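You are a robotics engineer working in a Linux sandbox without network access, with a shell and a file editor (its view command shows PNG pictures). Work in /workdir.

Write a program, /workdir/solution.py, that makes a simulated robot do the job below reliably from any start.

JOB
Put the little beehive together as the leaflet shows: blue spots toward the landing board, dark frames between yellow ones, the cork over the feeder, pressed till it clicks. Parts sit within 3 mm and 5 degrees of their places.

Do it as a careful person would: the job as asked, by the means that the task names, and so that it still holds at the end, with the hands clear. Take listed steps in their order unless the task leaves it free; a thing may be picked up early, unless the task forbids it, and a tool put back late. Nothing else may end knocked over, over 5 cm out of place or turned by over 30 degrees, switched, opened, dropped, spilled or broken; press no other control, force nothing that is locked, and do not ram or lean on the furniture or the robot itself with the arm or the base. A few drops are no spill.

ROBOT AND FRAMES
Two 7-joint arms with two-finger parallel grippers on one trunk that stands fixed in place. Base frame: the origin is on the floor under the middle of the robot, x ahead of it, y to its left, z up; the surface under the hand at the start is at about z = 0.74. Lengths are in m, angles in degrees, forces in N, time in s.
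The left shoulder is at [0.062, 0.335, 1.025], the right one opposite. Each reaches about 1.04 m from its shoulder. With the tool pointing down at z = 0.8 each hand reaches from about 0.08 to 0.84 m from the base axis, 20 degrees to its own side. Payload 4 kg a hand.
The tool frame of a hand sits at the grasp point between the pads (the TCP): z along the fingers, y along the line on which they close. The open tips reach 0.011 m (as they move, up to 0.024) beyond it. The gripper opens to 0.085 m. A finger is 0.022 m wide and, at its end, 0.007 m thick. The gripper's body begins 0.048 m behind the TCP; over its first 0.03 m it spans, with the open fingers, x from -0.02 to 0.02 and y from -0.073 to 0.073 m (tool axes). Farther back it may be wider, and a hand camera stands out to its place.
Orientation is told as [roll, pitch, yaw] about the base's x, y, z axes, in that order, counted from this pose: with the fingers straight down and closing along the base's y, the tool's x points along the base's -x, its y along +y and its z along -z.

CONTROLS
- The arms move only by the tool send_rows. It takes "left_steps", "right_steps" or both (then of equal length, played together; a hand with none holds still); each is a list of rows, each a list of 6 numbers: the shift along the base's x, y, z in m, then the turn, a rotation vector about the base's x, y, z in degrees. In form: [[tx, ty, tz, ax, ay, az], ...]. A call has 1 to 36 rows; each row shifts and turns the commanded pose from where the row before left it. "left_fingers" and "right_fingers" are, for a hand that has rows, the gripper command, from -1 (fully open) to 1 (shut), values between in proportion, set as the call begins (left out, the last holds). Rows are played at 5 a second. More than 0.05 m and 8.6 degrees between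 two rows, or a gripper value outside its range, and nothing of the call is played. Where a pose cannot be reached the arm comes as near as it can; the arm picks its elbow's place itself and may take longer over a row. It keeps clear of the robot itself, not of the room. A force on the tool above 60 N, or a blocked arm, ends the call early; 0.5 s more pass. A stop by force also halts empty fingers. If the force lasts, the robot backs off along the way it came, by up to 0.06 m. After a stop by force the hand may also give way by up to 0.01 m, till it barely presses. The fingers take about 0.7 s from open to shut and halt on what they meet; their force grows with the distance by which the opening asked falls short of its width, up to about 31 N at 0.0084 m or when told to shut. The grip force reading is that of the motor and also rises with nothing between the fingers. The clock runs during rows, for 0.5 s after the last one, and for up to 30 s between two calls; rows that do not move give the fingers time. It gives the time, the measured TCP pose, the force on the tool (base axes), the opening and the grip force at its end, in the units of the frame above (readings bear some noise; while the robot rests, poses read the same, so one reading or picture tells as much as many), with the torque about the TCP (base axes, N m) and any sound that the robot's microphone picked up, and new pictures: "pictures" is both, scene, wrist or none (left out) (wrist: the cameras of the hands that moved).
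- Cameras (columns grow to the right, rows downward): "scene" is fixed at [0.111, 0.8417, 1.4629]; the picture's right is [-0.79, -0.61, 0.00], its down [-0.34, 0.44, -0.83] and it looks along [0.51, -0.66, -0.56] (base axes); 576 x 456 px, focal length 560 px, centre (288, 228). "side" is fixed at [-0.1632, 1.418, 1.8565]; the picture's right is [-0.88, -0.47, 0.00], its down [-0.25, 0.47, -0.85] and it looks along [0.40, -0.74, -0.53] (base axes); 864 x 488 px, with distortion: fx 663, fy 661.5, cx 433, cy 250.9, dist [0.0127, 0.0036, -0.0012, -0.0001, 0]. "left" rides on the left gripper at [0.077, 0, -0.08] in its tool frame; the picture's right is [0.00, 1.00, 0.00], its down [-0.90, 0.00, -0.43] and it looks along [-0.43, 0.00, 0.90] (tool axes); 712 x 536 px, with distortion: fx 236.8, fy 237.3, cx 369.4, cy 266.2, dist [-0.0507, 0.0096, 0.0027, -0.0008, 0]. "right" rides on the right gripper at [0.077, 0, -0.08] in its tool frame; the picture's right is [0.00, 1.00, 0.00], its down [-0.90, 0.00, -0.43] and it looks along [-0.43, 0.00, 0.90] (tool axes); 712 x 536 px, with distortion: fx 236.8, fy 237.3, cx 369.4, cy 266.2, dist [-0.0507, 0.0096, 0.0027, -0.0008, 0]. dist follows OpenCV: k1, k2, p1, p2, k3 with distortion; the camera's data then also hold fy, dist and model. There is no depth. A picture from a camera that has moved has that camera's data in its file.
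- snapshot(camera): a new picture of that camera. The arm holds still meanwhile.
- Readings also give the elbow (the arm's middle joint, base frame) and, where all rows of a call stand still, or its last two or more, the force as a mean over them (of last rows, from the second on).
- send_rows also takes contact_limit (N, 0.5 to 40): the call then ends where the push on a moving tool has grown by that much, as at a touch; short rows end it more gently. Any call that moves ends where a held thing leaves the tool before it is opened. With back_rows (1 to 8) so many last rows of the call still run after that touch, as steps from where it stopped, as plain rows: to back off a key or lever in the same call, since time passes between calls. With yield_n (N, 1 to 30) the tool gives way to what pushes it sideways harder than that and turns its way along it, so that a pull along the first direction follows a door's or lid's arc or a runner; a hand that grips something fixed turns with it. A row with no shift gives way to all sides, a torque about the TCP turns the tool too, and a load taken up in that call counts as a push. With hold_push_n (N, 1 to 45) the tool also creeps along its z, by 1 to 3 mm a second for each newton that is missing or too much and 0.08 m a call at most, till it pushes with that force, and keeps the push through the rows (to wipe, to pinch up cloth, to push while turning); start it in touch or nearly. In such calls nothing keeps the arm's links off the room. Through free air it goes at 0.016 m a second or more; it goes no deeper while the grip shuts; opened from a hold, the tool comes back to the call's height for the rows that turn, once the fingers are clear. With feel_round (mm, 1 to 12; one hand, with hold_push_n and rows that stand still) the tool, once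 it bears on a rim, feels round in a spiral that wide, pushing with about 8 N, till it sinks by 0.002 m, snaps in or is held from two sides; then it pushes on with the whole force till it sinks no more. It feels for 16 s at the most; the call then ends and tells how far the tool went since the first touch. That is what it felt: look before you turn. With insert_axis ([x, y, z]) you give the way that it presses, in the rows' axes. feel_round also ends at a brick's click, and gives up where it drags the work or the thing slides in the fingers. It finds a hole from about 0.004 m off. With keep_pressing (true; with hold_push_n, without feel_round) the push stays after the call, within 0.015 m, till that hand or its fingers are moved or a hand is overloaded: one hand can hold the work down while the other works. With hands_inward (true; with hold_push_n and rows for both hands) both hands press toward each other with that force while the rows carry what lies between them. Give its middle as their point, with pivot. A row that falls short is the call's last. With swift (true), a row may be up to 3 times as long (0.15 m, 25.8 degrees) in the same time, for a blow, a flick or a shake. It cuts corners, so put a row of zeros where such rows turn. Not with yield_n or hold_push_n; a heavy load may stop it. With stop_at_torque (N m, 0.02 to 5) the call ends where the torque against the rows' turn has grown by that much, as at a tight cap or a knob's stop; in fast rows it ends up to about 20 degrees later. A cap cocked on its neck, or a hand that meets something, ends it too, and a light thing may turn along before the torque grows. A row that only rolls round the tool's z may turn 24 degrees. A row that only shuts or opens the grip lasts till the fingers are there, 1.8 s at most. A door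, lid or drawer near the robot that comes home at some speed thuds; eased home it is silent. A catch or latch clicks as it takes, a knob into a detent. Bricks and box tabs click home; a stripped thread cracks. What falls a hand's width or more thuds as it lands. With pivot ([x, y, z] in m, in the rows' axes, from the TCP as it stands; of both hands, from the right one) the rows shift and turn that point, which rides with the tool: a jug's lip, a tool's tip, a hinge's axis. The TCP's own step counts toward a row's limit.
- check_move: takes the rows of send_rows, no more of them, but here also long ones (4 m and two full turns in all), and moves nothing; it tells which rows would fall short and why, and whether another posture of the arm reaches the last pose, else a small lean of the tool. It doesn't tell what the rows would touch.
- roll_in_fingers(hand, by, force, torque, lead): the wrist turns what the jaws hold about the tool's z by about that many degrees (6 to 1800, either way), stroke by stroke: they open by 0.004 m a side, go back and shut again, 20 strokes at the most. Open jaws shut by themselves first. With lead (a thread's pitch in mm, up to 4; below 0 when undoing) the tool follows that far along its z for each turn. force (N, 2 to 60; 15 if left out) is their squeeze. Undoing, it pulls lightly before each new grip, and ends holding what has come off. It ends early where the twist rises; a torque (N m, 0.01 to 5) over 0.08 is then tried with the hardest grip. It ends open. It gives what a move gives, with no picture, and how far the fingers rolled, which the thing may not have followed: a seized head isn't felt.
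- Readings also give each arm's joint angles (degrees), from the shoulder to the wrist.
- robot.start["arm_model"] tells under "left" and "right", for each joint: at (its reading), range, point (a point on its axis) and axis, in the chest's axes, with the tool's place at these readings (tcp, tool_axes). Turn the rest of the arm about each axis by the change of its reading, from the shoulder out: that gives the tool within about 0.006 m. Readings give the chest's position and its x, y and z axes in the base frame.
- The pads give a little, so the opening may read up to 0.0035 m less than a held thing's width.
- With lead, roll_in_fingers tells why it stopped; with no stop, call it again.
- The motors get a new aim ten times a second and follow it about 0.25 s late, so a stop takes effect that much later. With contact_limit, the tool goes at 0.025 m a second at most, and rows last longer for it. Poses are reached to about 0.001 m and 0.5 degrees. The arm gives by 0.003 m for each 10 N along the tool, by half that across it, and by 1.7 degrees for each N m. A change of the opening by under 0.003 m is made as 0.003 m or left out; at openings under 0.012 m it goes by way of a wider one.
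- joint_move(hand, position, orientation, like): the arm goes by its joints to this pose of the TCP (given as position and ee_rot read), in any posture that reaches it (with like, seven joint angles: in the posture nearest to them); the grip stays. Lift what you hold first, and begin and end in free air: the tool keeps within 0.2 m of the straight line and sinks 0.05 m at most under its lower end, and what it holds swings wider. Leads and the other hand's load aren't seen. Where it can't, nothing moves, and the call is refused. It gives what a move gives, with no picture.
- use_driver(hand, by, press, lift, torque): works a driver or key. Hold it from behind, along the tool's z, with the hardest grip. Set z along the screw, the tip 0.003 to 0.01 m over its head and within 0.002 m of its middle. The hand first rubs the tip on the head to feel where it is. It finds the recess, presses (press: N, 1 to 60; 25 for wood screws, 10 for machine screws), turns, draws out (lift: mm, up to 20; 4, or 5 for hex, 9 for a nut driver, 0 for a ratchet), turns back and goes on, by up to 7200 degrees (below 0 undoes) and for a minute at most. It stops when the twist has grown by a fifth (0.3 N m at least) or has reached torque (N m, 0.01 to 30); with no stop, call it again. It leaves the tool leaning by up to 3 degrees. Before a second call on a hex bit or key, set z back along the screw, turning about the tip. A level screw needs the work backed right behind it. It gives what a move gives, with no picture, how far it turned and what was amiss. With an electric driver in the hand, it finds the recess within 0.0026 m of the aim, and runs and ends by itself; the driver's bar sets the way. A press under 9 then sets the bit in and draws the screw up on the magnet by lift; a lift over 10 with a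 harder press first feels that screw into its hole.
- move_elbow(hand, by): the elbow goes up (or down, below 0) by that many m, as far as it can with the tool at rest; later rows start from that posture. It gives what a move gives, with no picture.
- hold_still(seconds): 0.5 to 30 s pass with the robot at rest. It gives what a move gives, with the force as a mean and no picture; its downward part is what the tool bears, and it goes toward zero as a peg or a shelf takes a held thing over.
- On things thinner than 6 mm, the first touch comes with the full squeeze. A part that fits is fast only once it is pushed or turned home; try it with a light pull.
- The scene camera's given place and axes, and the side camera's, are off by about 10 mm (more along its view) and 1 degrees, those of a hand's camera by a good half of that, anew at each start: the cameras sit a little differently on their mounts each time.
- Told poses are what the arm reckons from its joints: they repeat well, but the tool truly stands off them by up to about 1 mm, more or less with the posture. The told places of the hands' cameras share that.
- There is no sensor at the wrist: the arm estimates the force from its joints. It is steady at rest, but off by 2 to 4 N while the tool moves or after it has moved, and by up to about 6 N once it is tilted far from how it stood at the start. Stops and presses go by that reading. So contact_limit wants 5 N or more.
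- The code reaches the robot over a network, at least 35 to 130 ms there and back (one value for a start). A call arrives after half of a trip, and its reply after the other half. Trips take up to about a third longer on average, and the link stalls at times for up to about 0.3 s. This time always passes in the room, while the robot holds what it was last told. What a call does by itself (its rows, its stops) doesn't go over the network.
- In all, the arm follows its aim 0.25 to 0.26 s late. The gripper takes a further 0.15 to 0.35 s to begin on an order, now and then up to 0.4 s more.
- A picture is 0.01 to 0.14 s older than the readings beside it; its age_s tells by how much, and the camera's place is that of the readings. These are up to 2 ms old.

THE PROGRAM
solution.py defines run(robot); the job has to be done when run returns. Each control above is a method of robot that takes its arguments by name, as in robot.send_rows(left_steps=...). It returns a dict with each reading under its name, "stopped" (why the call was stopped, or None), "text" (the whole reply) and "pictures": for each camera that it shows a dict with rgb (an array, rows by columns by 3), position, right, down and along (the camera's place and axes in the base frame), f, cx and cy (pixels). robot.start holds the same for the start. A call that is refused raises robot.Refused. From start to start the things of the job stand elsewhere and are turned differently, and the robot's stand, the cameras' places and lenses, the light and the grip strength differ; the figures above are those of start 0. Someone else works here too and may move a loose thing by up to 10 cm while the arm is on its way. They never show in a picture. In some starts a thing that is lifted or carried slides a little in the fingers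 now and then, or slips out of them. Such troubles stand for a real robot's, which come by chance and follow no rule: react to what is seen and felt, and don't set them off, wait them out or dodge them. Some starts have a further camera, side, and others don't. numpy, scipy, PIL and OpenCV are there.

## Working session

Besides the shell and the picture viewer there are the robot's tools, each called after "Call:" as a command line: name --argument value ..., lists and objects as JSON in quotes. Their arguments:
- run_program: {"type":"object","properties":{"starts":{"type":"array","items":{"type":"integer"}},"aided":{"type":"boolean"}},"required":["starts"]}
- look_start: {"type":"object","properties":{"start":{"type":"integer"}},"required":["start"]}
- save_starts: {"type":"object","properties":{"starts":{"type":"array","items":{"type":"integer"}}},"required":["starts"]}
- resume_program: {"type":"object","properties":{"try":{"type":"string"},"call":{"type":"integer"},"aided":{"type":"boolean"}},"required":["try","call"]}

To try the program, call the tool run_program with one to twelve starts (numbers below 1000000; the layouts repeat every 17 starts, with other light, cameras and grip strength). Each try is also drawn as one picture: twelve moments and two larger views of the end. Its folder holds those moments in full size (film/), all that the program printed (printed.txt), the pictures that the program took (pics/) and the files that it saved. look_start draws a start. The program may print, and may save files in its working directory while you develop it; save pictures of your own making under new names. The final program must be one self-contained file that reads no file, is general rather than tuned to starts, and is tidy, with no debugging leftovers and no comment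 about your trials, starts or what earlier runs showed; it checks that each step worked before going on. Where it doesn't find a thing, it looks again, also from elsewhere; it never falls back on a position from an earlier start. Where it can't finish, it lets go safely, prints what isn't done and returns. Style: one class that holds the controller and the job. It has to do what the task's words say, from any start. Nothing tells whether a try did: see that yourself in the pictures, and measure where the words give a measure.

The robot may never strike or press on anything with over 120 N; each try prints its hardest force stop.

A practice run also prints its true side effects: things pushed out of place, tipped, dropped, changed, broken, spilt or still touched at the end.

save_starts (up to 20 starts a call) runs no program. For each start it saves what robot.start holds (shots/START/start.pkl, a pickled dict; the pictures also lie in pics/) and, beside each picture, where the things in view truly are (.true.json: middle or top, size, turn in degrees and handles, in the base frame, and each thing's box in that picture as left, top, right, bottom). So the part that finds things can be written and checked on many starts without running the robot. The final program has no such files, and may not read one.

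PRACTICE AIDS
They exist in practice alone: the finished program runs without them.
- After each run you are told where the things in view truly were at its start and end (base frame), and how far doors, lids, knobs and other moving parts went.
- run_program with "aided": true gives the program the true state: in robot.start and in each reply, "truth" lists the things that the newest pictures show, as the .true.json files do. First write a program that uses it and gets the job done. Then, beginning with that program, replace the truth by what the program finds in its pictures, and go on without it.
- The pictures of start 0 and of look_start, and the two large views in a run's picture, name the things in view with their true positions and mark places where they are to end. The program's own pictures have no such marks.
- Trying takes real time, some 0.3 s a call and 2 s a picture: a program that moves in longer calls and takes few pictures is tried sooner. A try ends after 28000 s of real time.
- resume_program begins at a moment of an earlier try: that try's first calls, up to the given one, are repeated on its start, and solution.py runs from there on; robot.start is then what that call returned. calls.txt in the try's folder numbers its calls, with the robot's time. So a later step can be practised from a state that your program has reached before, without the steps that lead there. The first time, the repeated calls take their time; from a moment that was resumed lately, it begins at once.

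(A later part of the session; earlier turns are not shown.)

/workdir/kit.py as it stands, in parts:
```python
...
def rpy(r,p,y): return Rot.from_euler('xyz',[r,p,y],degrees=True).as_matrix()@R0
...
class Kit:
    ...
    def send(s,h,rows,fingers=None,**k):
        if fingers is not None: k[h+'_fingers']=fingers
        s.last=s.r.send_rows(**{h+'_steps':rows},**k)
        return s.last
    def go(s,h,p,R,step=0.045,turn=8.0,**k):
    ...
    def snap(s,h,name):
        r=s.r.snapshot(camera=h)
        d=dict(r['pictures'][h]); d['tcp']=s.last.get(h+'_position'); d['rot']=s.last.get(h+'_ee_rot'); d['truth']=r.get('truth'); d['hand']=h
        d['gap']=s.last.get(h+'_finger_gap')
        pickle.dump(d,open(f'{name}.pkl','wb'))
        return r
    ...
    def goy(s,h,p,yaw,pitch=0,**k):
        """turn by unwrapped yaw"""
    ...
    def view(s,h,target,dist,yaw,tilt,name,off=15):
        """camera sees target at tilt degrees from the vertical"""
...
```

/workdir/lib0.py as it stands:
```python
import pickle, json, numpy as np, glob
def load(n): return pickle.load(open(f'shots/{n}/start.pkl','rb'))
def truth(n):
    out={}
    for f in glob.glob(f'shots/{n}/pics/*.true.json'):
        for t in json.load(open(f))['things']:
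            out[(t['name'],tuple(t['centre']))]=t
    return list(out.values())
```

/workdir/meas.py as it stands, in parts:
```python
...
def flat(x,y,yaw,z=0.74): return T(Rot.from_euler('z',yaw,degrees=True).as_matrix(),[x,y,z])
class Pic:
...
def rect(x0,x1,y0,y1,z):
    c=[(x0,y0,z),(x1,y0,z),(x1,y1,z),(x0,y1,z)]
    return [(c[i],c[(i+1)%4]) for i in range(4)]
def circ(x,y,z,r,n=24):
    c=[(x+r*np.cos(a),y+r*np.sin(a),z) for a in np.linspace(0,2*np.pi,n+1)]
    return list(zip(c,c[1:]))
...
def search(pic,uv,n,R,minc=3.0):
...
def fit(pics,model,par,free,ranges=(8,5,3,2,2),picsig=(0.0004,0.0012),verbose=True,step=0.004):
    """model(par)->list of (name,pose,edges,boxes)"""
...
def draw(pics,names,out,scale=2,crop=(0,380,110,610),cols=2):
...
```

View /workdir/pics/s1.png

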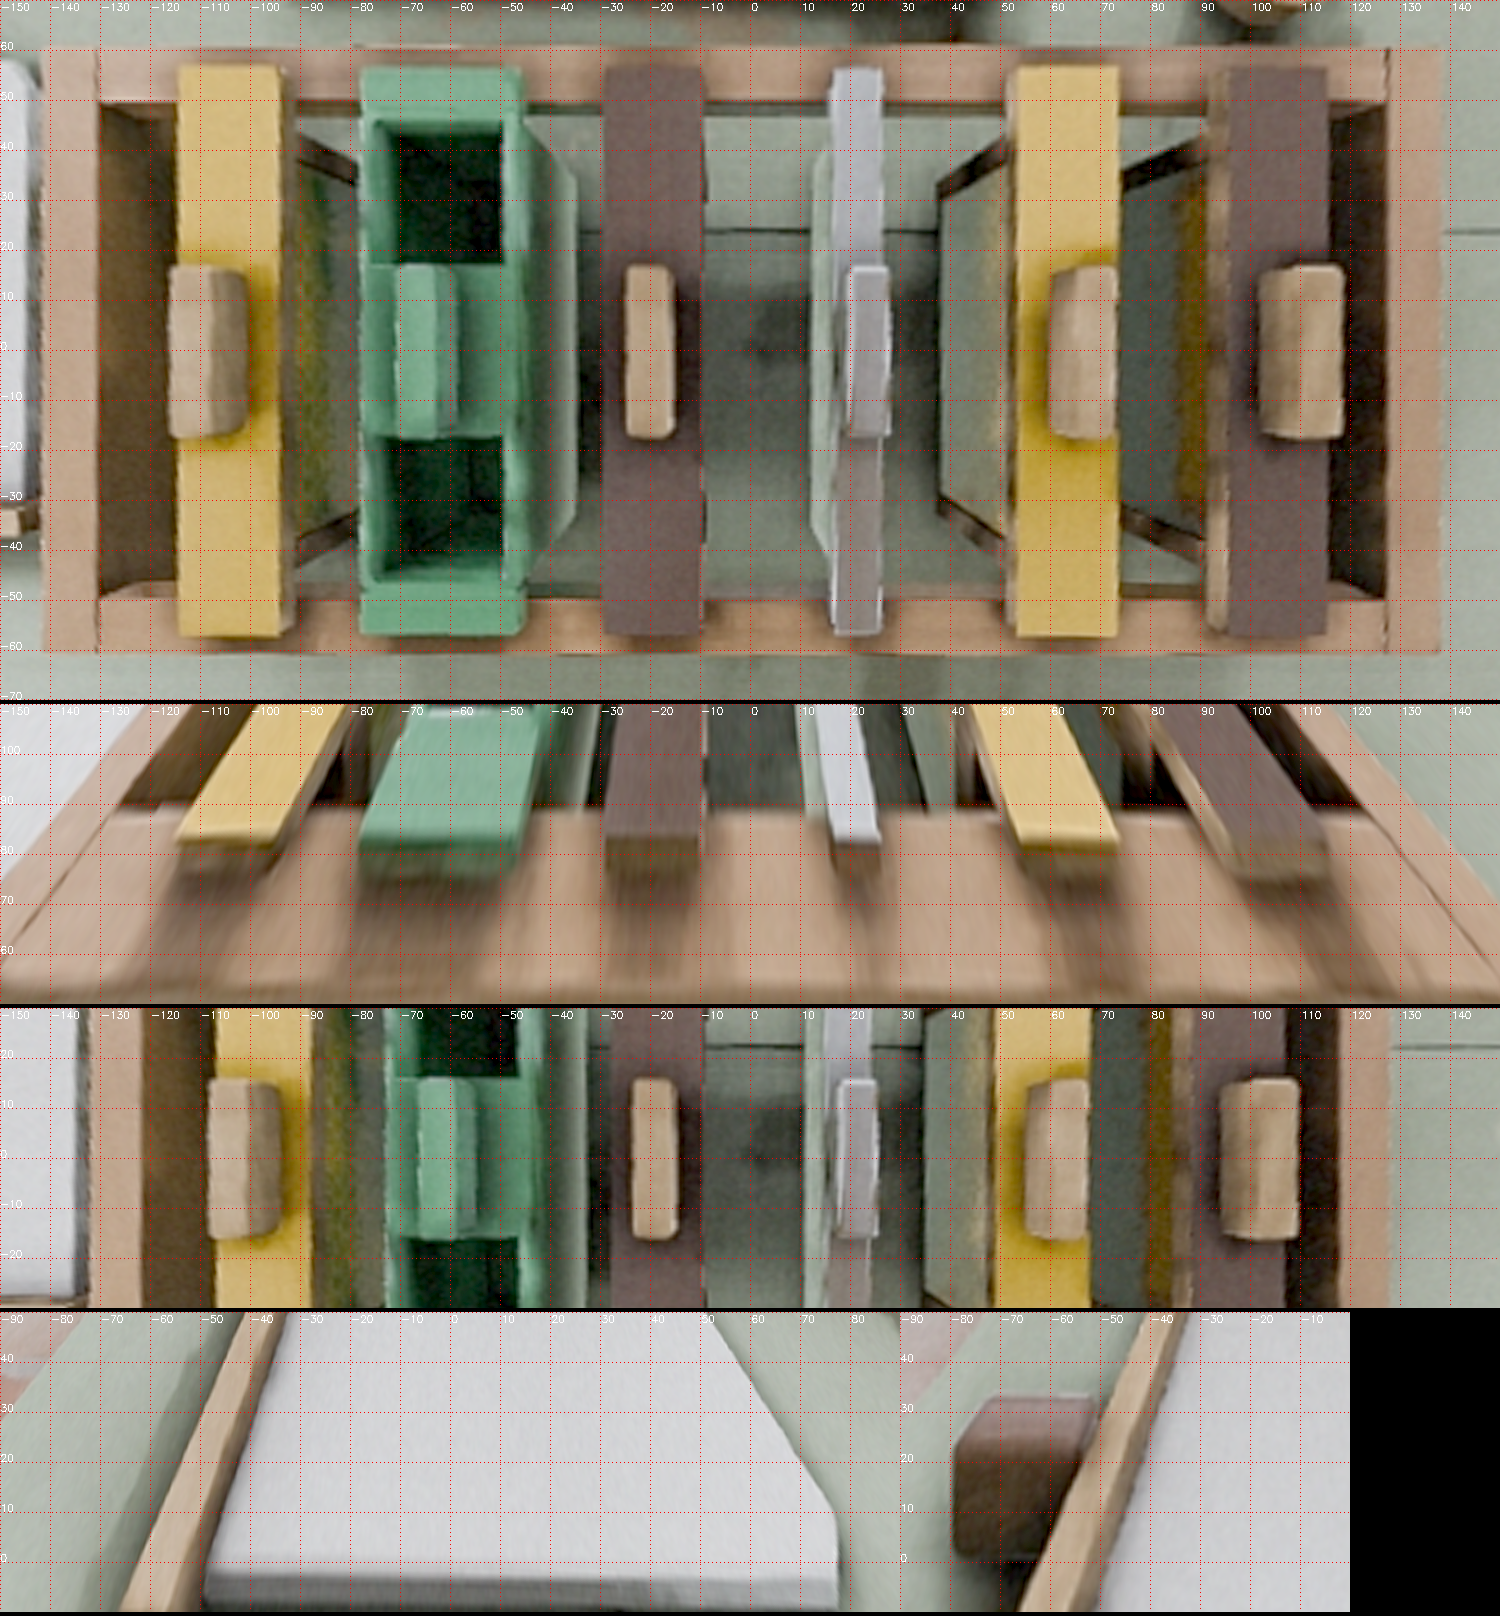

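```bash
cd /workdir; cat > m5.py <<'E'
from meas import *
pics=[Pic(f) for f in sorted(glob.glob('runs/004_start7/*.pkl'))]
par0,dv=pickle.load(open('m2.pkl','rb'))
for p in pics: p.dv=dv[p.name]
par=dict(par0)
par.update(sx=.373,sy=.208,syaw=-90,sw=.072,sf=.078,sz0=.008,sz1=.005,gl=.082,g0=-.056,g1=-.049,gz=.018,kw=.0065,k0=-.080,kz=.024,
  ax=.37,ay=-.072,ayaw=-90,al=.143,aw=.063,az=.076,ail=.132,aiw=.051,bz=.084,bw2=.01,bl2=.057,tw=.004,tl=.016,tz=.098,
  x0=-.105,x1=-.063,x2=-.021,x3=.021,x4=.063,x5=.105,
  rx=.581,ry=.542,ryaw=-99,rl=.118,rw=.078,rz=.028,rpz=.06,hl=.118,hw=.008,hz=.076,kl=.112,kw2=.071,
  ox=.477,oy=-.22,orr=.015,oz=.0235,dx0=-.042,dx1=.028,dw=.008,dz=.03,ll=.148,lw=.045,lz=.026,pl=.091,pw=.05,pz=.032)
def model(p):
    g=lambda s:[p[k] for k in s.split()]
    fl,fw,fh,ml,mw,mh,ll,lw,lz,pl,pw,pz=g('fl fw fh ml mw mh ll lw lz pl pw pz'); bl,bw,bh,bil,biw=g('bl bw bh bil biw'); cl,cw,ch,hx,hr,dx0,dx1,dw,dz=g('cl cw ch hx hr dx0 dx1 dw dz')
    sw,sf,sz0,sz1,gl,g0,g1,gz,kw,k0,kz=g('sw sf sz0 sz1 gl g0 g1 gz kw k0 kz')
    al,aw,az,ail,aiw,bz,bw2,bl2,tw,tl,tz=g('al aw az ail aiw bz bw2 bl2 tw tl tz')
    rl,rw,rz,rpz,hl,hw,hz,kl,kw2=g('rl rw rz rpz hl hw hz kl kw2')
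    E=rect(-al,al,-aw,aw,az)+rect(-ail,ail,-aiw,aiw,az); Bx=[(-al,al,-aw,aw,0,az)]
    for i,w in enumerate([bw2,.016,bw2,.005,bw2,bw2]):
        x=p['x%d'%i]; E+=rect(x-w,x+w,-bl2,bl2,bz)+rect(x-tw,x+tw,-tl,tl,tz); Bx+=[(x-w,x+w,-bl2,bl2,az,bz),(x-tw,x+tw,-tl,tl,bz,tz)]
    return [('floor',flat(*g('fx fy fyaw')),rect(-fl,fl,-fw,fw,fh)+rect(-ml,ml,-mw,mw,mh)+rect(-ll,-fl,-lw,lw,lz)[::3]+rect(-ll,-fl,-lw,lw,lz)[2:3]+rect(-pl,pl,-pw,pw,pz),[(-fl,fl,-fw,fw,0,fh),(-pl,pl,-pw,pw,fh,pz)]),
      ('body',flat(*g('bx by byaw')),rect(-bl,bl,-bw,bw,bh)+rect(-bil,bil,-biw,biw,bh),[(-bl,bl,-bw,bw,0,bh)]),
      ('cover',flat(*g('cx cy cyaw')),rect(-cl,cl,-cw,cw,ch)+circ(hx,0,ch,hr)+rect(dx0,dx1,-dw,dw,dz),[(-cl,cl,-cw,cw,0,ch),(dx0,dx1,-dw,dw,ch,dz)]),
      ('slide',flat(*g('sx sy syaw')),[((-sw,-.045,sz0),(-sw,.068,sz1)),((sw,-.045,sz0),(sw,.068,sz1)),((-.06,sf,sz1),(.06,sf,sz1))]+rect(-gl,gl,g0,g1,gz)+rect(-kw,kw,k0,g0,kz),[(-gl,gl,g0,g1,0,gz),(-kw,kw,k0,g0,0,kz)]),
      ('rack',flat(*g('ax ay ayaw')),E,Bx),
      ('cork',flat(p['ox'],p['oy'],0),circ(0,0,p['oz'],p['orr']),[]),
      ('roof',flat(*g('rx ry ryaw')),[((-rl,s*rw,rz),(rl,s*rw,rz)) for s in(-1,1)]+[((t*rl,s*rw,rz),(t*rl,s*.01,rpz)) for s in(-1,1) for t in(-1,1)]+rect(-hl,hl,-hw,hw,hz)+rect(-kl,kl,-kw2,kw2,0),[(-kl,kl,-kw2,kw2,0,rz),(-rl,rl,-rw,rw,rz-.001,rz),(-rl,rl,-.03,.03,0,rpz-.012),(-hl,hl,-hw,hw,0,hz)])]
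new=[k for k in par if k not in par0 or k=='tz']
new=[k for k in new if k not in('sy','ay','ayaw')]
par=fit(pics,model,par,new+['sy'],ranges=(8,6,5,4,3,2,2))
pickle.dump((par,{p.name:p.dv for p in pics}),open('m5.pkl','wb'))
draw(pics,['sl_90','sl_180','ra_0','ro_270','ro_0','ck_270'],'pics/s1.png',scale=1.6)
E
time python3 m5.py
```

```text
R 8 n 15754 med 0.295 inl 0.74
R 6 n 15804 med 0.239 inl 0.8
R 5 n 15879 med 0.23 inl 0.83
R 4 n 15905 med 0.215 inl 0.84
R 3 n 15882 med 0.201 inl 0.86
R 2 n 15829 med 0.186 inl 0.88
R 2 n 15744 med 0.179 inl 0.89
tz 97.92±0.18; sx 382.61±4.47; syaw -90.25±0.08; sw 75.06±0.12; sf 69.94±4.47; sz0 6.59±0.39; sz1 6.34±0.24; gl 81.77±0.53; g0 -63.91±4.47; g1 -56.20±4.47; gz 17.80±0.26; kw 6.28±0.31; k0 -89.43±4.49; kz 22.60±0.40; ax 369.93±0.11; al 147.82±0.19; aw 63.91±0.09; az 76.12±0.13; ail 136.65±0.18; aiw 52.26±0.12; bz 84.58±0.13; bw2 10.10±0.06; bl2 57.02±0.12; tw 3.90±0.11; tl 15.96±0.25; x0 -104.46±0.15; x1 -62.36±0.16; x2 -19.28±0.17; x3 21.55±0.17; x4 63.68±0.16; x5 105.82±0.19; rx 581.42±0.13; ry 541.34±0.19; ryaw -99.13±0.05; rl 118.15±0.18; rw 78.22±0.10; rz 37.64±0.17; rpz 58.06±0.29; hl 115.94±0.33; hw 8.55±0.08; hz 74.47±0.18; kl 113.46±0.24; kw2 72.53±0.18; ox 477.20±0.23; oy -220.81±0.41; orr 14.70±0.19; oz 23.44±0.42; dx0 -44.19±0.69; dx1 23.62±0.63; dw 7.49±0.19; dz 30.18±0.25; ll 147.89±0.16; lw 44.83±0.16; lz 26.86±0.17; pl 91.84±0.13; pw 50.85±0.08; pz 31.73±0.11; sy 207.51±0.15
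real	0m9.661s
user	0m12.866s
sys	0m0.265s
```

View /workdir/pics/s1.png

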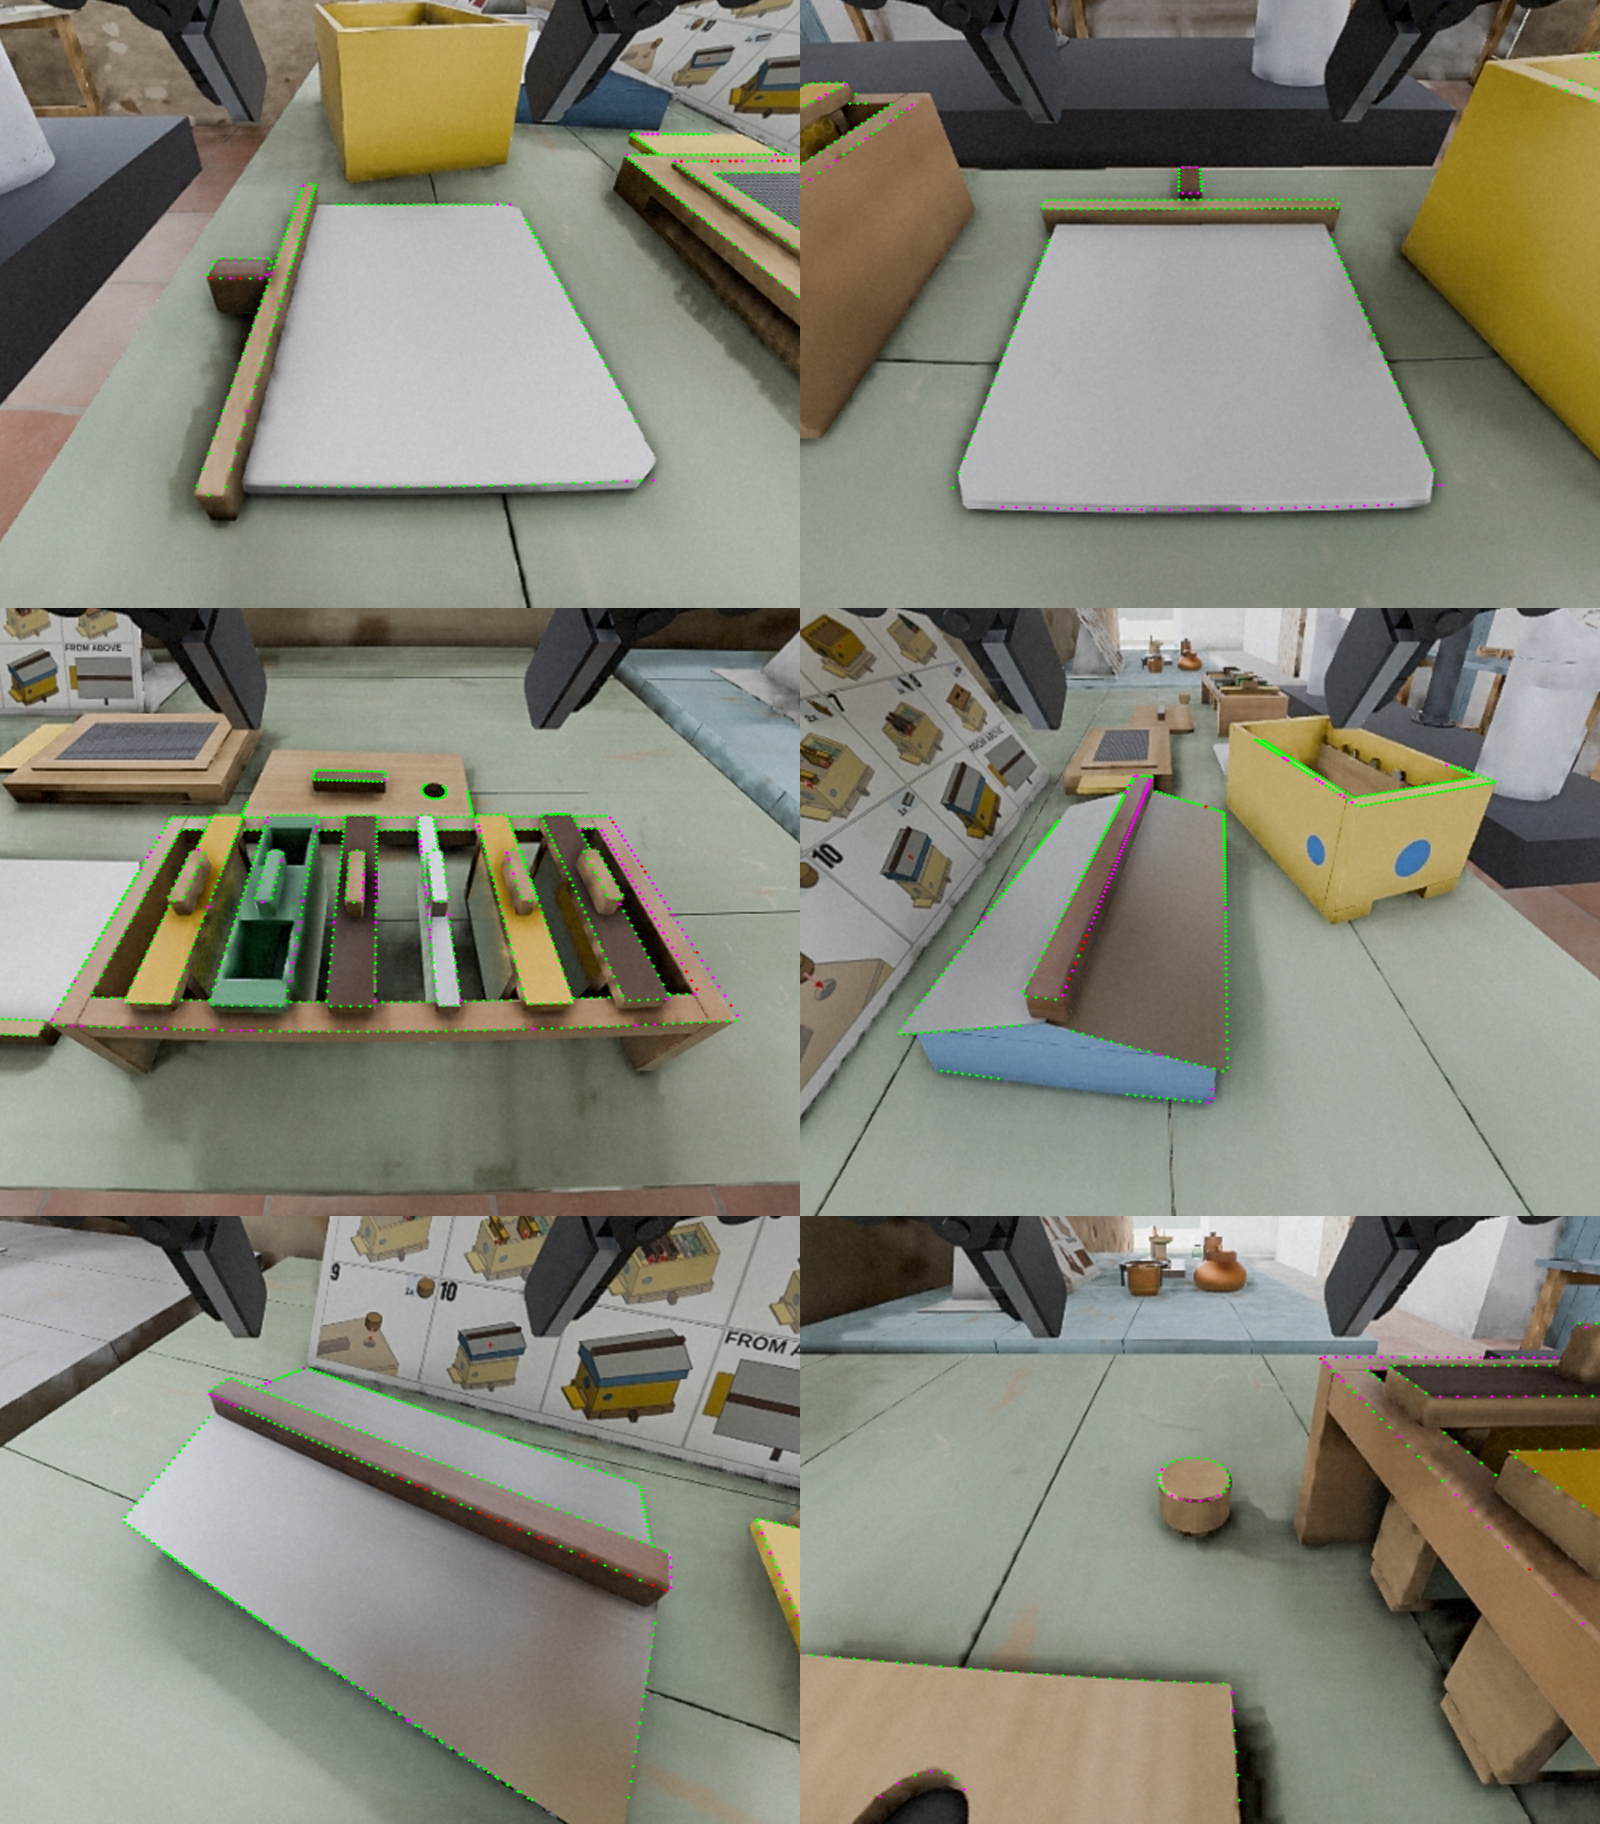

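```bash
cd /workdir; cat > solution.py <<'E'
import sys; sys.path.insert(0,'/workdir')
from kit import *
def cmd(g): return float(np.clip(1-g/0.0425,-1,1))
Z=[[0.]*6]
def run(robot):
    k=Kit(robot); h='left'
    k.goy('left',[0.45,0.35,1.05],0)
    k.view('right',[0.538,-0.044,0.75],0.2,0,0,'rc_0')
    k.view('right',[0.538,-0.044,0.75],0.2,20,30,'rc_1')
    j=k.last['right_joint angles']
    k.view('right',[0.538,-0.044,0.75],0.2,90,30,'rc_2')
    k.view('right',[0.538,-0.044,0.75],0.25,130,0,'rc_3')
    k.goy('right',[0.5,-0.3,1.05],90,0)
    k.goy('right',[0.5,-0.12,1.06],90,-70)
    for g in (0.085,0.06,0.04,0.03,0.02,0.012,0):
        k.send('left',Z*6,cmd(g)); print(g,k.last['left_finger_gap'],k.last['left_grip_force']); k.snap('left','gap%d'%(g*1000))
    def loc(x,y,yaw,u,v): 
        a=np.radians(yaw); return [x+u*np.cos(a)-v*np.sin(a),y+u*np.sin(a)+v*np.cos(a)]
    jobs=[('slide',loc(.3826,.2075,-90.25,0,-.077),.74+.004+.024,179.75,.035,0.16),
          ('body',loc(.3813,.4379,-77.1,0,.061),.74+.089+.024,102.9,.03,0.2),
          ('honey',[.37,.0325],.74+.086+.024,180,.024,0.17),
          ('feeder',[.37,-.0096],.74+.086+.024,180,.024,0.17),
          ('excl',[.37,-.0935],.74+.086+.024,180,.024,0.17),
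          ('cover',loc(.5383,-.045,-92.56,-.01,0),.74+.016+.024,87.44,.04,0.17),
          ('cork',[.4772,-.2208],.74+.010+.024,0,.05,0.1),
          ('roof',[.5814,.5413],.74+.061+.024,80.87,.04,0.2)]
    for name,xy,z,yaw,op,dist in jobs:
        if name in('cover','cork','honey','feeder','excl'): k.goy('right',[0.5,-0.40,1.1],90,-70)
        k.goy(h,[*xy,1.0],yaw,0,left_fingers=cmd(op))
        k.goy(h,[*xy,z+.03],yaw)
        k.goy(h,[*xy,z],yaw,contact_limit=8)
        k.snap(h,name+'_pre')
        k.send(h,Z*6,1.0); print('gripped',name,k.last['left_finger_gap'],k.last['left_grip_force'],k.last['left_force'])
        k.goy(h,[*xy,z+.02],yaw); k.snap(h,name+'_lift')
        k.goy(h,[*xy,1.03],yaw)
        r=robot.hold_still(seconds=1); print(r['text']); print([t for t in r.get('truth',[]) if t['foot_top_z'][0]>.76])
        k.snap(h,name+'_held')
        k.goy(h,[.5,.02+dist,1.08],yaw)
        k.goy('right',[0.5,-0.02-dist*0.1,1.075],90,-70)
        k.snap('right',name+'_side')
        if name!='body':
            R=Rot.from_euler('x',-40,degrees=True).as_matrix()@rpy(0,0,yaw)
            k.go(h,[.5,.02+dist,1.05],R); k.send(h,Z*2)
            k.snap('right',name+'_under')
            k.go(h,[.5,.02+dist,1.08],rpy(0,0,yaw))
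        k.goy('right',[0.5,-0.40,1.1],90,-70)
        k.goy(h,[*xy,1.03],yaw); k.snap(h,name+'_back')
        k.goy(h,[*xy,z+.02],yaw)
        k.goy(h,[*xy,z],yaw,contact_limit=8)
        k.send(h,Z*5,cmd(op)); k.goy(h,[*xy,1.0],yaw)
E
```

```text
(no output)
```

Call:
run_program --starts '[7]' --aided true

```text
start 7: the program crashed; ended at 15 s after 11 calls; force stops 0; side effects: none; picture: runs/005_start7/film.png
truly, at the start (base frame, m): hive floor middle [0.6, 0.217, 0.756], turned -90.0 degrees; floor slide middle [0.373, 0.208, 0.752], turned -90.0 degrees; hive body middle [0.381, 0.438, 0.791], turned -77.0 degrees; honey frame middle [0.37, 0.033, 0.793], turned -90.0 degrees; brood frame middle [0.37, -0.052, 0.793], turned -90.0 degrees; brood frame middle [0.37, -0.177, 0.793], turned -90.0 degrees; honey frame middle [0.37, -0.135, 0.793], turned -90.0 degrees; queen excluder middle [0.37, -0.093, 0.794], turned -90.0 degrees; hive feeder middle [0.37, -0.009, 0.794], turned -90.0 degrees; inner cover middle [0.538, -0.044, 0.755], turned -92.0 degrees; hive roof middle [0.581, 0.542, 0.778], turned -99.0 degrees; feed cork middle [0.477, -0.22, 0.752], turned -100.0 degrees; leaflet middle [0.809, 0.46, 0.873], turned -93.0 degrees
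truly, at the end (base frame, m): hive floor middle [0.6, 0.217, 0.756], turned -90.0 degrees; floor slide middle [0.373, 0.208, 0.752], turned -90.0 degrees; hive body middle [0.381, 0.438, 0.791], turned -77.0 degrees; honey frame middle [0.37, 0.033, 0.793], turned -90.0 degrees; brood frame middle [0.37, -0.052, 0.793], turned -90.0 degrees; brood frame middle [0.37, -0.177, 0.793], turned -90.0 degrees; honey frame middle [0.37, -0.135, 0.793], turned -90.0 degrees; queen excluder middle [0.37, -0.093, 0.794], turned -90.0 degrees; hive feeder middle [0.37, -0.009, 0.794], turned -90.0 degrees; inner cover middle [0.538, -0.044, 0.755], turned -92.0 degrees; hive roof middle [0.581, 0.542, 0.778], turned -99.0 degrees; feed cork middle [0.477, -0.22, 0.752], turned -100.0 degrees; leaflet middle [0.809, 0.46, 0.873], turned -93.0 degrees
go left [0.45 0.35 1.05] 0 0 err 1.0mm 0.1deg None F [1.5, 0.1, 1.3] J [-27.5, 14.1, -31.3, 91.7, 7.5, 76.3, 175.3] t 1.8
go right [ 0.5991 -0.044   0.94  ] 0 10.5 err 0.3mm 0.3deg None F [1.3, -0.1, -1.8] J [15.3, 59.7, -39.8, 37.2, 27.2, 98.2, 141.3] t 3.8
go right [ 0.5991 -0.044   0.8573] 0 10.5 err 0.2mm 0.4deg None F [0.0, 0.7, -1.2] J [13.4, 63.5, -39.0, 45.7, 28.0, 87.5, 140.3] t 5.4
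go right [ 0.5992 -0.0439  0.94  ] 0 10.5 err 0.2mm 0.2deg None F [0.4, 0.3, -0.6] J [15.3, 59.6, -39.3, 37.2, 26.7, 98.1, 142.0] t 7.1
go right [ 0.5373 -0.0442  0.94  ] 20 -19.5 err 0.5mm 0.2deg None F [-1.1, 0.9, 0.3] J [5.9, 33.7, -42.6, 94.3, 40.5, 47.2, 134.9] t 9.1
go right [ 0.5373 -0.0442  0.8735] 20 -19.5 err 0.8mm 0.3deg None F [0.5, 0.9, -0.8] J [9.3, 38.2, -36.8, 99.7, 47.7, 37.7, 128.0] t 10.5
go right [ 0.5372 -0.0446  0.94  ] 20 -19.5 err 0.9mm 0.4deg None F [-0.5, 0.3, -1.3] J [5.9, 33.5, -42.7, 94.7, 41.0, 46.6, 134.3] t 12.0
go right [ 0.538  -0.0447  0.94  ] 90 -19.5 err 1.2mm 13.9deg None F [0.0, -0.9, -1.3] J [-6.2, 89.0, -126.9, 87.4, 92.4, 107.5, 175.5] t 15.2
Traceback (most recent call last):
  File "solution.py", line 11, in run
    k.view('right',[0.538,-0.044,0.75],0.2,90,30,'rc_2')
    ~~~~~~^^^^^^^^^^^^^^^^^^^^^^^^^^^^^^^^^^^^^^^^^^^^^^
  File "/workdir/kit.py", line 67, in view
    s.goy(h,p,yaw,pitch)
    ~~~~~^^^^^^^^^^^^^^^
  File "/workdir/kit.py", line 52, in goy
    s.send(h,rows[:36],**k); rows=rows[36:]
    ~~~~~~^^^^^^^^^^^^^^^^^
  File "/workdir/kit.py", line 19, in send
    s.last=s.r.send_rows(**{h+'_steps':rows},**k)
           ~~~~~~~~~~~~~^^^^^^^^^^^^^^^^^^^^^^^^^
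Refused: row 1 steps farther than a row can; nothing moved
```

```bash
cd /workdir; cat > kin.py <<'E'
import numpy as np
from scipy.spatial.transform import Rotation as Rot
class Chain:
    def __init__(s,m,chest):
        s.at=np.radians(m['at']); s.lim=np.radians(m['range']); s.pt=np.array(m['point'])+chest; s.ax=np.array(m['axis']); s.ax/=np.linalg.norm(s.ax,axis=1)[:,None]
        s.T0=np.eye(4); s.T0[:3,:3]=Rot.from_matrix(np.array(m['tool_axes']).T).as_matrix(); s.T0[:3,3]=np.array(m['tcp'])+chest
    def fk(s,q):
        R=np.eye(3); t=np.zeros(3); P=[];A=[]
        Rs=Rot.from_rotvec(s.ax*(q-s.at)[:,None]).as_matrix()
        for Ri,p,a in zip(Rs,s.pt,s.ax):
            P.append(R@p+t); A.append(R@a); t=t+R@(p-Ri@p); R=R@Ri
        M=np.eye(4); M[:3,:3]=R; M[:3,3]=t
        return M@s.T0,np.array(P),np.array(A)
    def swivel(s,q):
        _,P,_=s.fk(q); u=P[5]-P[1]; u/=np.linalg.norm(u); e=P[3]-P[1]; up=np.array([0,0,1.])-u*u[2]; up/=np.linalg.norm(up)
        return np.degrees(np.arctan2(e@np.cross(up,u),e@up))
E
python3 -c "
from kin import *; from lib0 import *; import re
np.set_printoptions(precision=4,suppress=True,linewidth=200)
s=load(7); c=Chain(s['arm_model']['left'],np.array(s['chest position']))
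M,P,A=c.fk(np.zeros(7)); print(M,P,A)
M,P,A=Chain(s['arm_model']['right'],np.array(s['chest position'])).fk(np.zeros(7)); print(M,P,A)
for l in open('runs/004_start7/printed.txt'):
    if l.startswith('go left'):
        J=np.array(eval(re.search(r'J (\[.*\])',l).group(1))); M,P,A=c.fk(np.radians(J))
        print(l.split('err')[0][8:],M[:3,3],J,'sw %.0f'%c.swivel(np.radians(J)))
" | head -75
python3 -c "
from kin import *; from lib0 import *
for n in range(17):
    s=load(n); print(n,[(s[h+'_joint angles'],round(Chain(s['arm_model'][h],np.array(s['chest position'])).swivel(np.radians(s[h+'_joint angles'])))) for h in ('left','right')])
"
```

```text
[[-1.     -0.0002  0.0001  0.0601]
 [ 0.0002 -1.      0.0001  0.3288]
 [ 0.0001  0.0001  1.      2.0693]
 [ 0.      0.      0.      1.    ]] [[0.06   0.3301 0.8963]
 [0.06   0.3354 1.0247]
 [0.06   0.3418 1.2351]
 [0.06   0.3355 1.4454]
 [0.06   0.3291 1.6538]
 [0.0601 0.329  1.7598]
 [0.0601 0.3288 1.9272]] [[ 0.      0.     -1.    ]
 [ 0.      1.      0.    ]
 [ 0.0001 -0.      1.    ]
 [ 0.0001  1.      0.    ]
 [ 0.0001 -0.      1.    ]
 [ 0.0002  1.     -0.    ]
 [ 0.0001  0.0001  1.    ]]
[[-1.      0.0002 -0.0001  0.0599]
 [-0.0002 -1.     -0.0001 -0.3286]
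 [-0.0001 -0.0001  1.      2.0694]
 [ 0.      0.      0.      1.    ]] [[ 0.06   -0.3299  0.8963]
 [ 0.06   -0.3353  1.0247]
 [ 0.06   -0.3417  1.2351]
 [ 0.06   -0.3353  1.4455]
 [ 0.06   -0.329   1.654 ]
 [ 0.06   -0.3288  1.7599]
 [ 0.06   -0.3286  1.9273]] [[ 0.      0.      1.    ]
 [ 0.      1.      0.    ]
 [ 0.0001  0.     -1.    ]
 [-0.      1.      0.    ]
 [ 0.0001  0.0001 -1.    ]
 [-0.0001  1.      0.    ]
 [ 0.0001  0.0001 -1.    ]]
[0.6611 0.217  0.94  ] 0 10.5  [0.6607 0.2173 0.9395] [  4.3  58.4 -20.6  34.3  14.5  99.2 164. ] sw 20
[0.6611 0.217  0.8323] 0 10.5  [0.6607 0.2172 0.8326] [  3.   62.3 -20.4  46.2  15.7  83.9 162.4] sw 20
[0.6605 0.2166 0.94  ] 0 10.5  [0.6606 0.217  0.9406] [  4.3  58.3 -21.1  34.4  15.1  99.2 163.7] sw 21
[0.5225 0.217  0.94  ] 0 -41.5  [0.5226 0.2171 0.9393] [ 15.1  15.  -10.  131.  104.6  18.7  57.7] sw 3
[0.5225 0.217  0.8355] 0 -41.5  [0.5219 0.2174 0.8341] [  3.5  36.9 -26.9 136.9 135.5  43.   26.8] sw 17
[0.5472 0.217  0.94  ] 0 -24.5  [0.5473 0.2171 0.9402] [-13.8  24.4 -41.9 110.3  46.4  35.7 122.9] sw 18
[0.5472 0.217  0.834 ] 0 -24.5  [0.5473 0.2178 0.8336] [  1.   33.2 -22.1 117.8  71.1  19.8  96.8] sw 13
[0.5469 0.2176 0.94  ] 0 -24.5  [0.5474 0.2182 0.9396] [-14.5  24.9 -43.  110.   47.   36.6 122. ] sw 19
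[0.4341 0.208  0.94  ] 0 10.5  [0.4333 0.2076 0.9399] [-17.6  35.2 -53.   94.8  22.8  73.3 139.7] sw 31
[0.4341 0.208  0.8173] 0 10.5  [0.4341 0.2085 0.8169] [-12.8  45.7 -45.4 103.2  32.1  56.6 132.9] sw 32
[0.434  0.2087 0.94  ] 0 10.5  [0.4334 0.2081 0.9403] [-17.9  35.3 -53.4  94.8  23.   73.4 139.6] sw 31
[ 0.5991 -0.044   0.94  ] 0 10.5  [ 0.5981 -0.0431  0.9387] [ 32.   73.3 -57.    1.1  50.3 114.8 144.5] sw 79
[ 0.5991 -0.044   0.8173] 0 10.5  [ 0.5997 -0.0443  0.818 ] [ 22.4  76.2 -56.7  28.2  46.9  95.1 134.4] sw 56
[ 0.5998 -0.0444  0.94  ] 0 10.5  [ 0.5992 -0.0434  0.939 ] [ 32.   73.3 -59.2   1.1  52.5 114.6 144.4] sw 81
[ 0.4311 -0.07    0.94  ] 0 10.5  [ 0.4318 -0.0705  0.941 ] [ 18.   57.9 -67.1  62.   41.2  91.  107.8] sw 56
[ 0.4311 -0.07    0.9073] 0 10.5  [ 0.4311 -0.0695  0.9069] [ 17.1  60.2 -66.9  65.6  43.1  87.1 106.5] sw 57
[ 0.3585 -0.07    0.943 ] 0 -24.5  [ 0.3582 -0.0704  0.9433] [ 29.9  38.4 -59.4  98.9  62.1  70.9  69.3] sw 36
[ 0.5217 -0.22    0.94  ] 0 -9.5  [ 0.5218 -0.2192  0.9396] [ 45.1  67.  -54.2  23.2  57.6  93.9 117.2] sw 53
[ 0.5217 -0.22    0.806 ] 0 -9.5  [ 0.5205 -0.2205  0.8057] [ 40.5  73.7 -53.8  38.4  60.6  79.6 107.5] sw 52
[ 0.5215 -0.22    0.94  ] 0 -9.5  [ 0.5212 -0.2199  0.9406] [ 45.6  67.2 -53.3  21.7  56.5  94.5 118.1] sw 53
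[ 0.37   -0.0493  0.9417] 90 -9.5  [ 0.3698 -0.0496  0.941 ] [ 30.7  42.7 -44.7  76.6  32.1  82.1  12.8] sw 32
[0.373  0.1966 0.94  ] 90 -34.5  [0.3733 0.1967 0.9397] [ 18.5  34.  -39.  100.7  37.9  86.9  17.8] sw 23
[0.373  0.1966 0.8479] 90 -34.5  [0.3732 0.1962 0.8481] [ 21.1  43.8 -35.9 105.6  44.   76.9   8.8] sw 25
[0.373  0.1965 0.94  ] 90 -34.5  [0.3727 0.196  0.94  ] [ 18.8  34.  -38.9 100.7  37.9  87.   17.7] sw 23
[0.6    0.2113 0.94  ] 90 -24.5  [0.5998 0.2119 0.939 ] [  9.   49.5 -34.9  63.2  45.1  91.4  47.1] sw 28
[0.6    0.2113 0.8798] 90 -24.5  [0.6002 0.2113 0.8793] [  8.3  53.3 -34.9  67.8  47.2  85.   42.2] sw 29
[0.6002 0.2111 0.94  ] 90 -24.5  [0.6    0.2107 0.9404] [  8.9  49.5 -35.3  63.   45.2  91.6  47. ] sw 28
[0.3672 0.4976 0.94  ] 103 10.5  [0.3671 0.4984 0.9399] [-78.7  26.  -56.8 109.   13.2  58.7  94.2] sw 25
[0.3672 0.4976 0.8973] 103 10.5  [0.3668 0.4969 0.8967] [-75.1  29.9 -53.1 113.1  17.1  51.5  91.4] sw 26
[0.381  0.438  0.9366] 103 -24.5  [0.3801 0.4386 0.9364] [-29.6  21.5 -41.5 114.8  40.   66.6  43.4] sw 16
[0.5906 0.6024 0.94  ] 81 10.5  [0.5905 0.6024 0.9394] [-47.4  56.9 -48.5  48.9  29.2  90.4 112.2] sw 42
[0.5906 0.6024 0.8673] 81 10.5  [0.591  0.6028 0.8669] [-49.   61.  -48.4  55.9  32.   81.3 110.4] sw 43
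[0.5911 0.6021 0.94  ] 81 10.5  [0.5908 0.6017 0.94  ] [-47.2  57.2 -48.9  48.3  29.6  91.1 112.1] sw 43
[0.5755 0.5074 0.94  ] 81 -29.5  [0.575  0.5073 0.9397] [-24.9  37.8 -35.6  88.9  55.4  68.7  68.9] sw 23
[0.5755 0.5074 0.9168] 81 -29.5  [0.5756 0.5066 0.9165] [-24.1  39.6 -34.4  90.3  56.8  66.6  66. ] sw 23
[0.5757 0.5072 0.94  ] 81 -29.5  [0.5753 0.507  0.9396] [-24.3  37.5 -34.9  89.5  55.8  68.1  68.1] sw 22
[0.3698 0.4354 0.94  ] 193 -24.5  [0.3708 0.4347 0.9399] [-30.1  29.  -19.1  96.1   8.6  80.8  -5.2] sw 11
[0.3698 0.4354 0.9202] 193 -24.5  [0.3686 0.4358 0.9196] [-30.2  30.9 -18.8  97.6   9.   78.1  -4.7] sw 11
[0.3689 0.436  0.94  ] 193 -24.5  [0.3688 0.4361 0.9403] [-30.   29.  -18.7  96.1   8.6  81.1  -4.9] sw 10
[0.3759 0.208  0.94  ] 180 -29.5  [0.3755 0.2076 0.9391] [ -2.5  35.  -27.   90.9   3.5  84.9 -25. ] sw 17
[0.3759 0.208  0.8485] 180 -29.5  [0.3758 0.2078 0.8482] [ -1.6  42.9 -25.7  96.7   7.   71.4 -26. ] sw 18
[0.3759 0.2079 0.94  ] 180 -29.5  [0.3765 0.2081 0.9406] [ -2.6  34.9 -27.   90.7   3.5  85.1 -25. ] sw 17
[0.5389 0.217  0.94  ] 180 10.5  [0.539  0.2175 0.9407] [ -1.6  25.9 -23.5  97.2  17.7  50.  -29.3] sw 12
0 [([24.5, 27.6, -16.5, 81.9, 8.1, 71.6, 138.1], 9), ([46.7, 23.5, 79.4, 90.2, -23.3, 85.6, -146.2], 33)]
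1 [([-44.9, 39.3, -91.4, 88.3, 39.3, 92.1, 134.9], 55), ([9.1, 35.4, -32.8, 68.0, 18.5, 81.5, 140.4], -22)]
2 [([43.8, 19.5, -2.0, 80.5, 0.7, 79.9, 134.2], 1), ([122.3, -41.8, 77.5, 96.0, 40.8, 93.8, 134.3], -61)]
3 [([-6.0, 27.6, -38.9, 76.1, 17.2, 82.0, 147.9], 21), ([-34.1, 36.0, -72.4, 92.3, 34.9, 77.8, 137.1], -42)]
4 [([-17.3, 28.5, -50.2, 83.4, 22.0, 78.3, 146.1], 26), ([-15.1, 30.5, -52.1, 80.2, 24.0, 80.7, 143.1], -29)]
5 [([4.9, 18.3, -30.3, 83.1, 9.1, 81.0, 144.5], 12), ([121.7, -38.7, 78.0, 92.0, 38.0, 95.8, 137.5], -58)]
6 [([-0.9, 15.0, -32.1, 85.4, 8.0, 81.9, 148.6], 11), ([-27.1, 31.7, -68.1, 79.4, 29.2, 87.8, 141.2], -38)]
7 [([-7.4, 19.5, -24.9, 88.0, 8.4, 74.3, 161.6], 10), ([-8.1, 31.0, -47.0, 74.9, 22.3, 83.3, 142.8], -27)]
8 [([-10.7, 31.6, -49.8, 77.2, 23.9, 81.9, 141.9], 29), ([-8.9, 32.8, -45.9, 82.5, 23.8, 74.6, 141.4], -27)]
9 [([-14.0, 28.6, -44.5, 86.9, 20.6, 72.9, 146.9], 23), ([1.2, 33.5, -36.1, 77.9, 19.7, 74.9, 142.1], -22)]
10 [([-4.5, 32.8, -41.3, 80.8, 21.8, 74.6, 142.0], 25), ([-30.0, 29.4, -67.4, 80.4, 27.0, 87.6, 144.4], -36)]
11 [([15.3, 35.6, -25.7, 62.4, 14.7, 85.0, 142.0], 18), ([115.6, -36.6, 76.3, 92.4, 35.5, 96.0, 141.7], -56)]
12 [([-4.3, 31.6, -40.6, 79.2, 20.5, 76.6, 143.3], 24), ([-29.9, 35.4, -54.3, 81.4, 28.8, 77.8, 154.7], -33)]
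13 [([5.4, 34.9, -34.0, 74.5, 19.2, 76.3, 141.0], 22), ([-36.1, 39.3, -65.9, 82.5, 35.9, 80.9, 149.8], -42)]
14 [([-6.2, 19.3, -25.5, 80.5, 8.3, 82.0, 160.8], 11), ([-26.3, 33.8, -64.0, 88.5, 31.0, 77.1, 138.8], -36)]
15 [([18.1, 22.3, -21.3, 74.2, 7.9, 84.9, 141.3], 11), ([-51.3, 36.3, -91.2, 91.4, 36.4, 89.6, 139.5], -51)]
16 [([-19.1, 30.1, -56.7, 79.5, 24.9, 83.5, 143.3], 31), ([8.7, 20.7, -30.5, 77.7, 10.4, 84.3, 141.4], -14)]Exception ignored on flushing sys.stdout:
BrokenPipeError: [Errno 32] Broken pipe
```

```bash
cd /workdir; cat > lay.py <<'E'
from lib0 import *
import cv2
ims=[]
S=330
def px(P): P=np.atleast_2d(P); return np.c_[(0.72-P[:,1])*S,(1.05-P[:,0])*S].round().astype(np.int32)
def R(c,yaw,x0,x1,y0,y1):
    a=np.radians(yaw); M=np.array([[np.cos(a),-np.sin(a)],[np.sin(a),np.cos(a)]])
    return np.array([[x0,y0],[x1,y0],[x1,y1],[x0,y1]])@M.T+c[:2]
for n in range(17):
    im=np.full((300,440,3),255,np.uint8); T={t['name']:t for t in truth(n)}
    for k,t in T.items():
        l,w=t['size'][0]/2,t['size'][1]/2
        col={'hive body':(0,200,220),'hive roof':(200,100,0),'floor slide':(170,170,170),'leaflet':(200,200,255)}.get(k,(60,110,160))
        if 'frame' in k or 'feeder' in k or 'queen' in k: continue
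        cv2.fillPoly(im,[px(R(t['centre'],t['yaw'],-l,l,-w,w))],col)
    f=T['hive feeder']['centre']; cv2.fillPoly(im,[px(R(np.array([f[0],f[1]-.063]),-90,-.148,.148,-.064,.064))],(0,140,0))
    t=T['hive floor']; cv2.polylines(im,[px(R(t['centre'],t['yaw'],.0185-.082,.0185+.082,-.235,-.07))],True,(0,0,255),1)
    cv2.line(im,tuple(px([f[0]-.11,1])[0]),tuple(px([f[0]-.11,-1])[0]),(0,0,0))
    for y in(.335,-.335):
        cv2.circle(im,tuple(px([.06,y])[0]),int(.68*S),(255,0,255),1)
    cv2.putText(im,str(n),(5,20),0,.7,0,2); im[-1]=0; im[:,-1]=0
    ims.append(im)
ims+=[ims[0]*0]*3
cv2.imwrite('pics/s1.png',np.vstack([np.hstack(ims[4*i:4*i+4]) for i in range(5)]))
E
python3 lay.py
```

```text
(no output)
```

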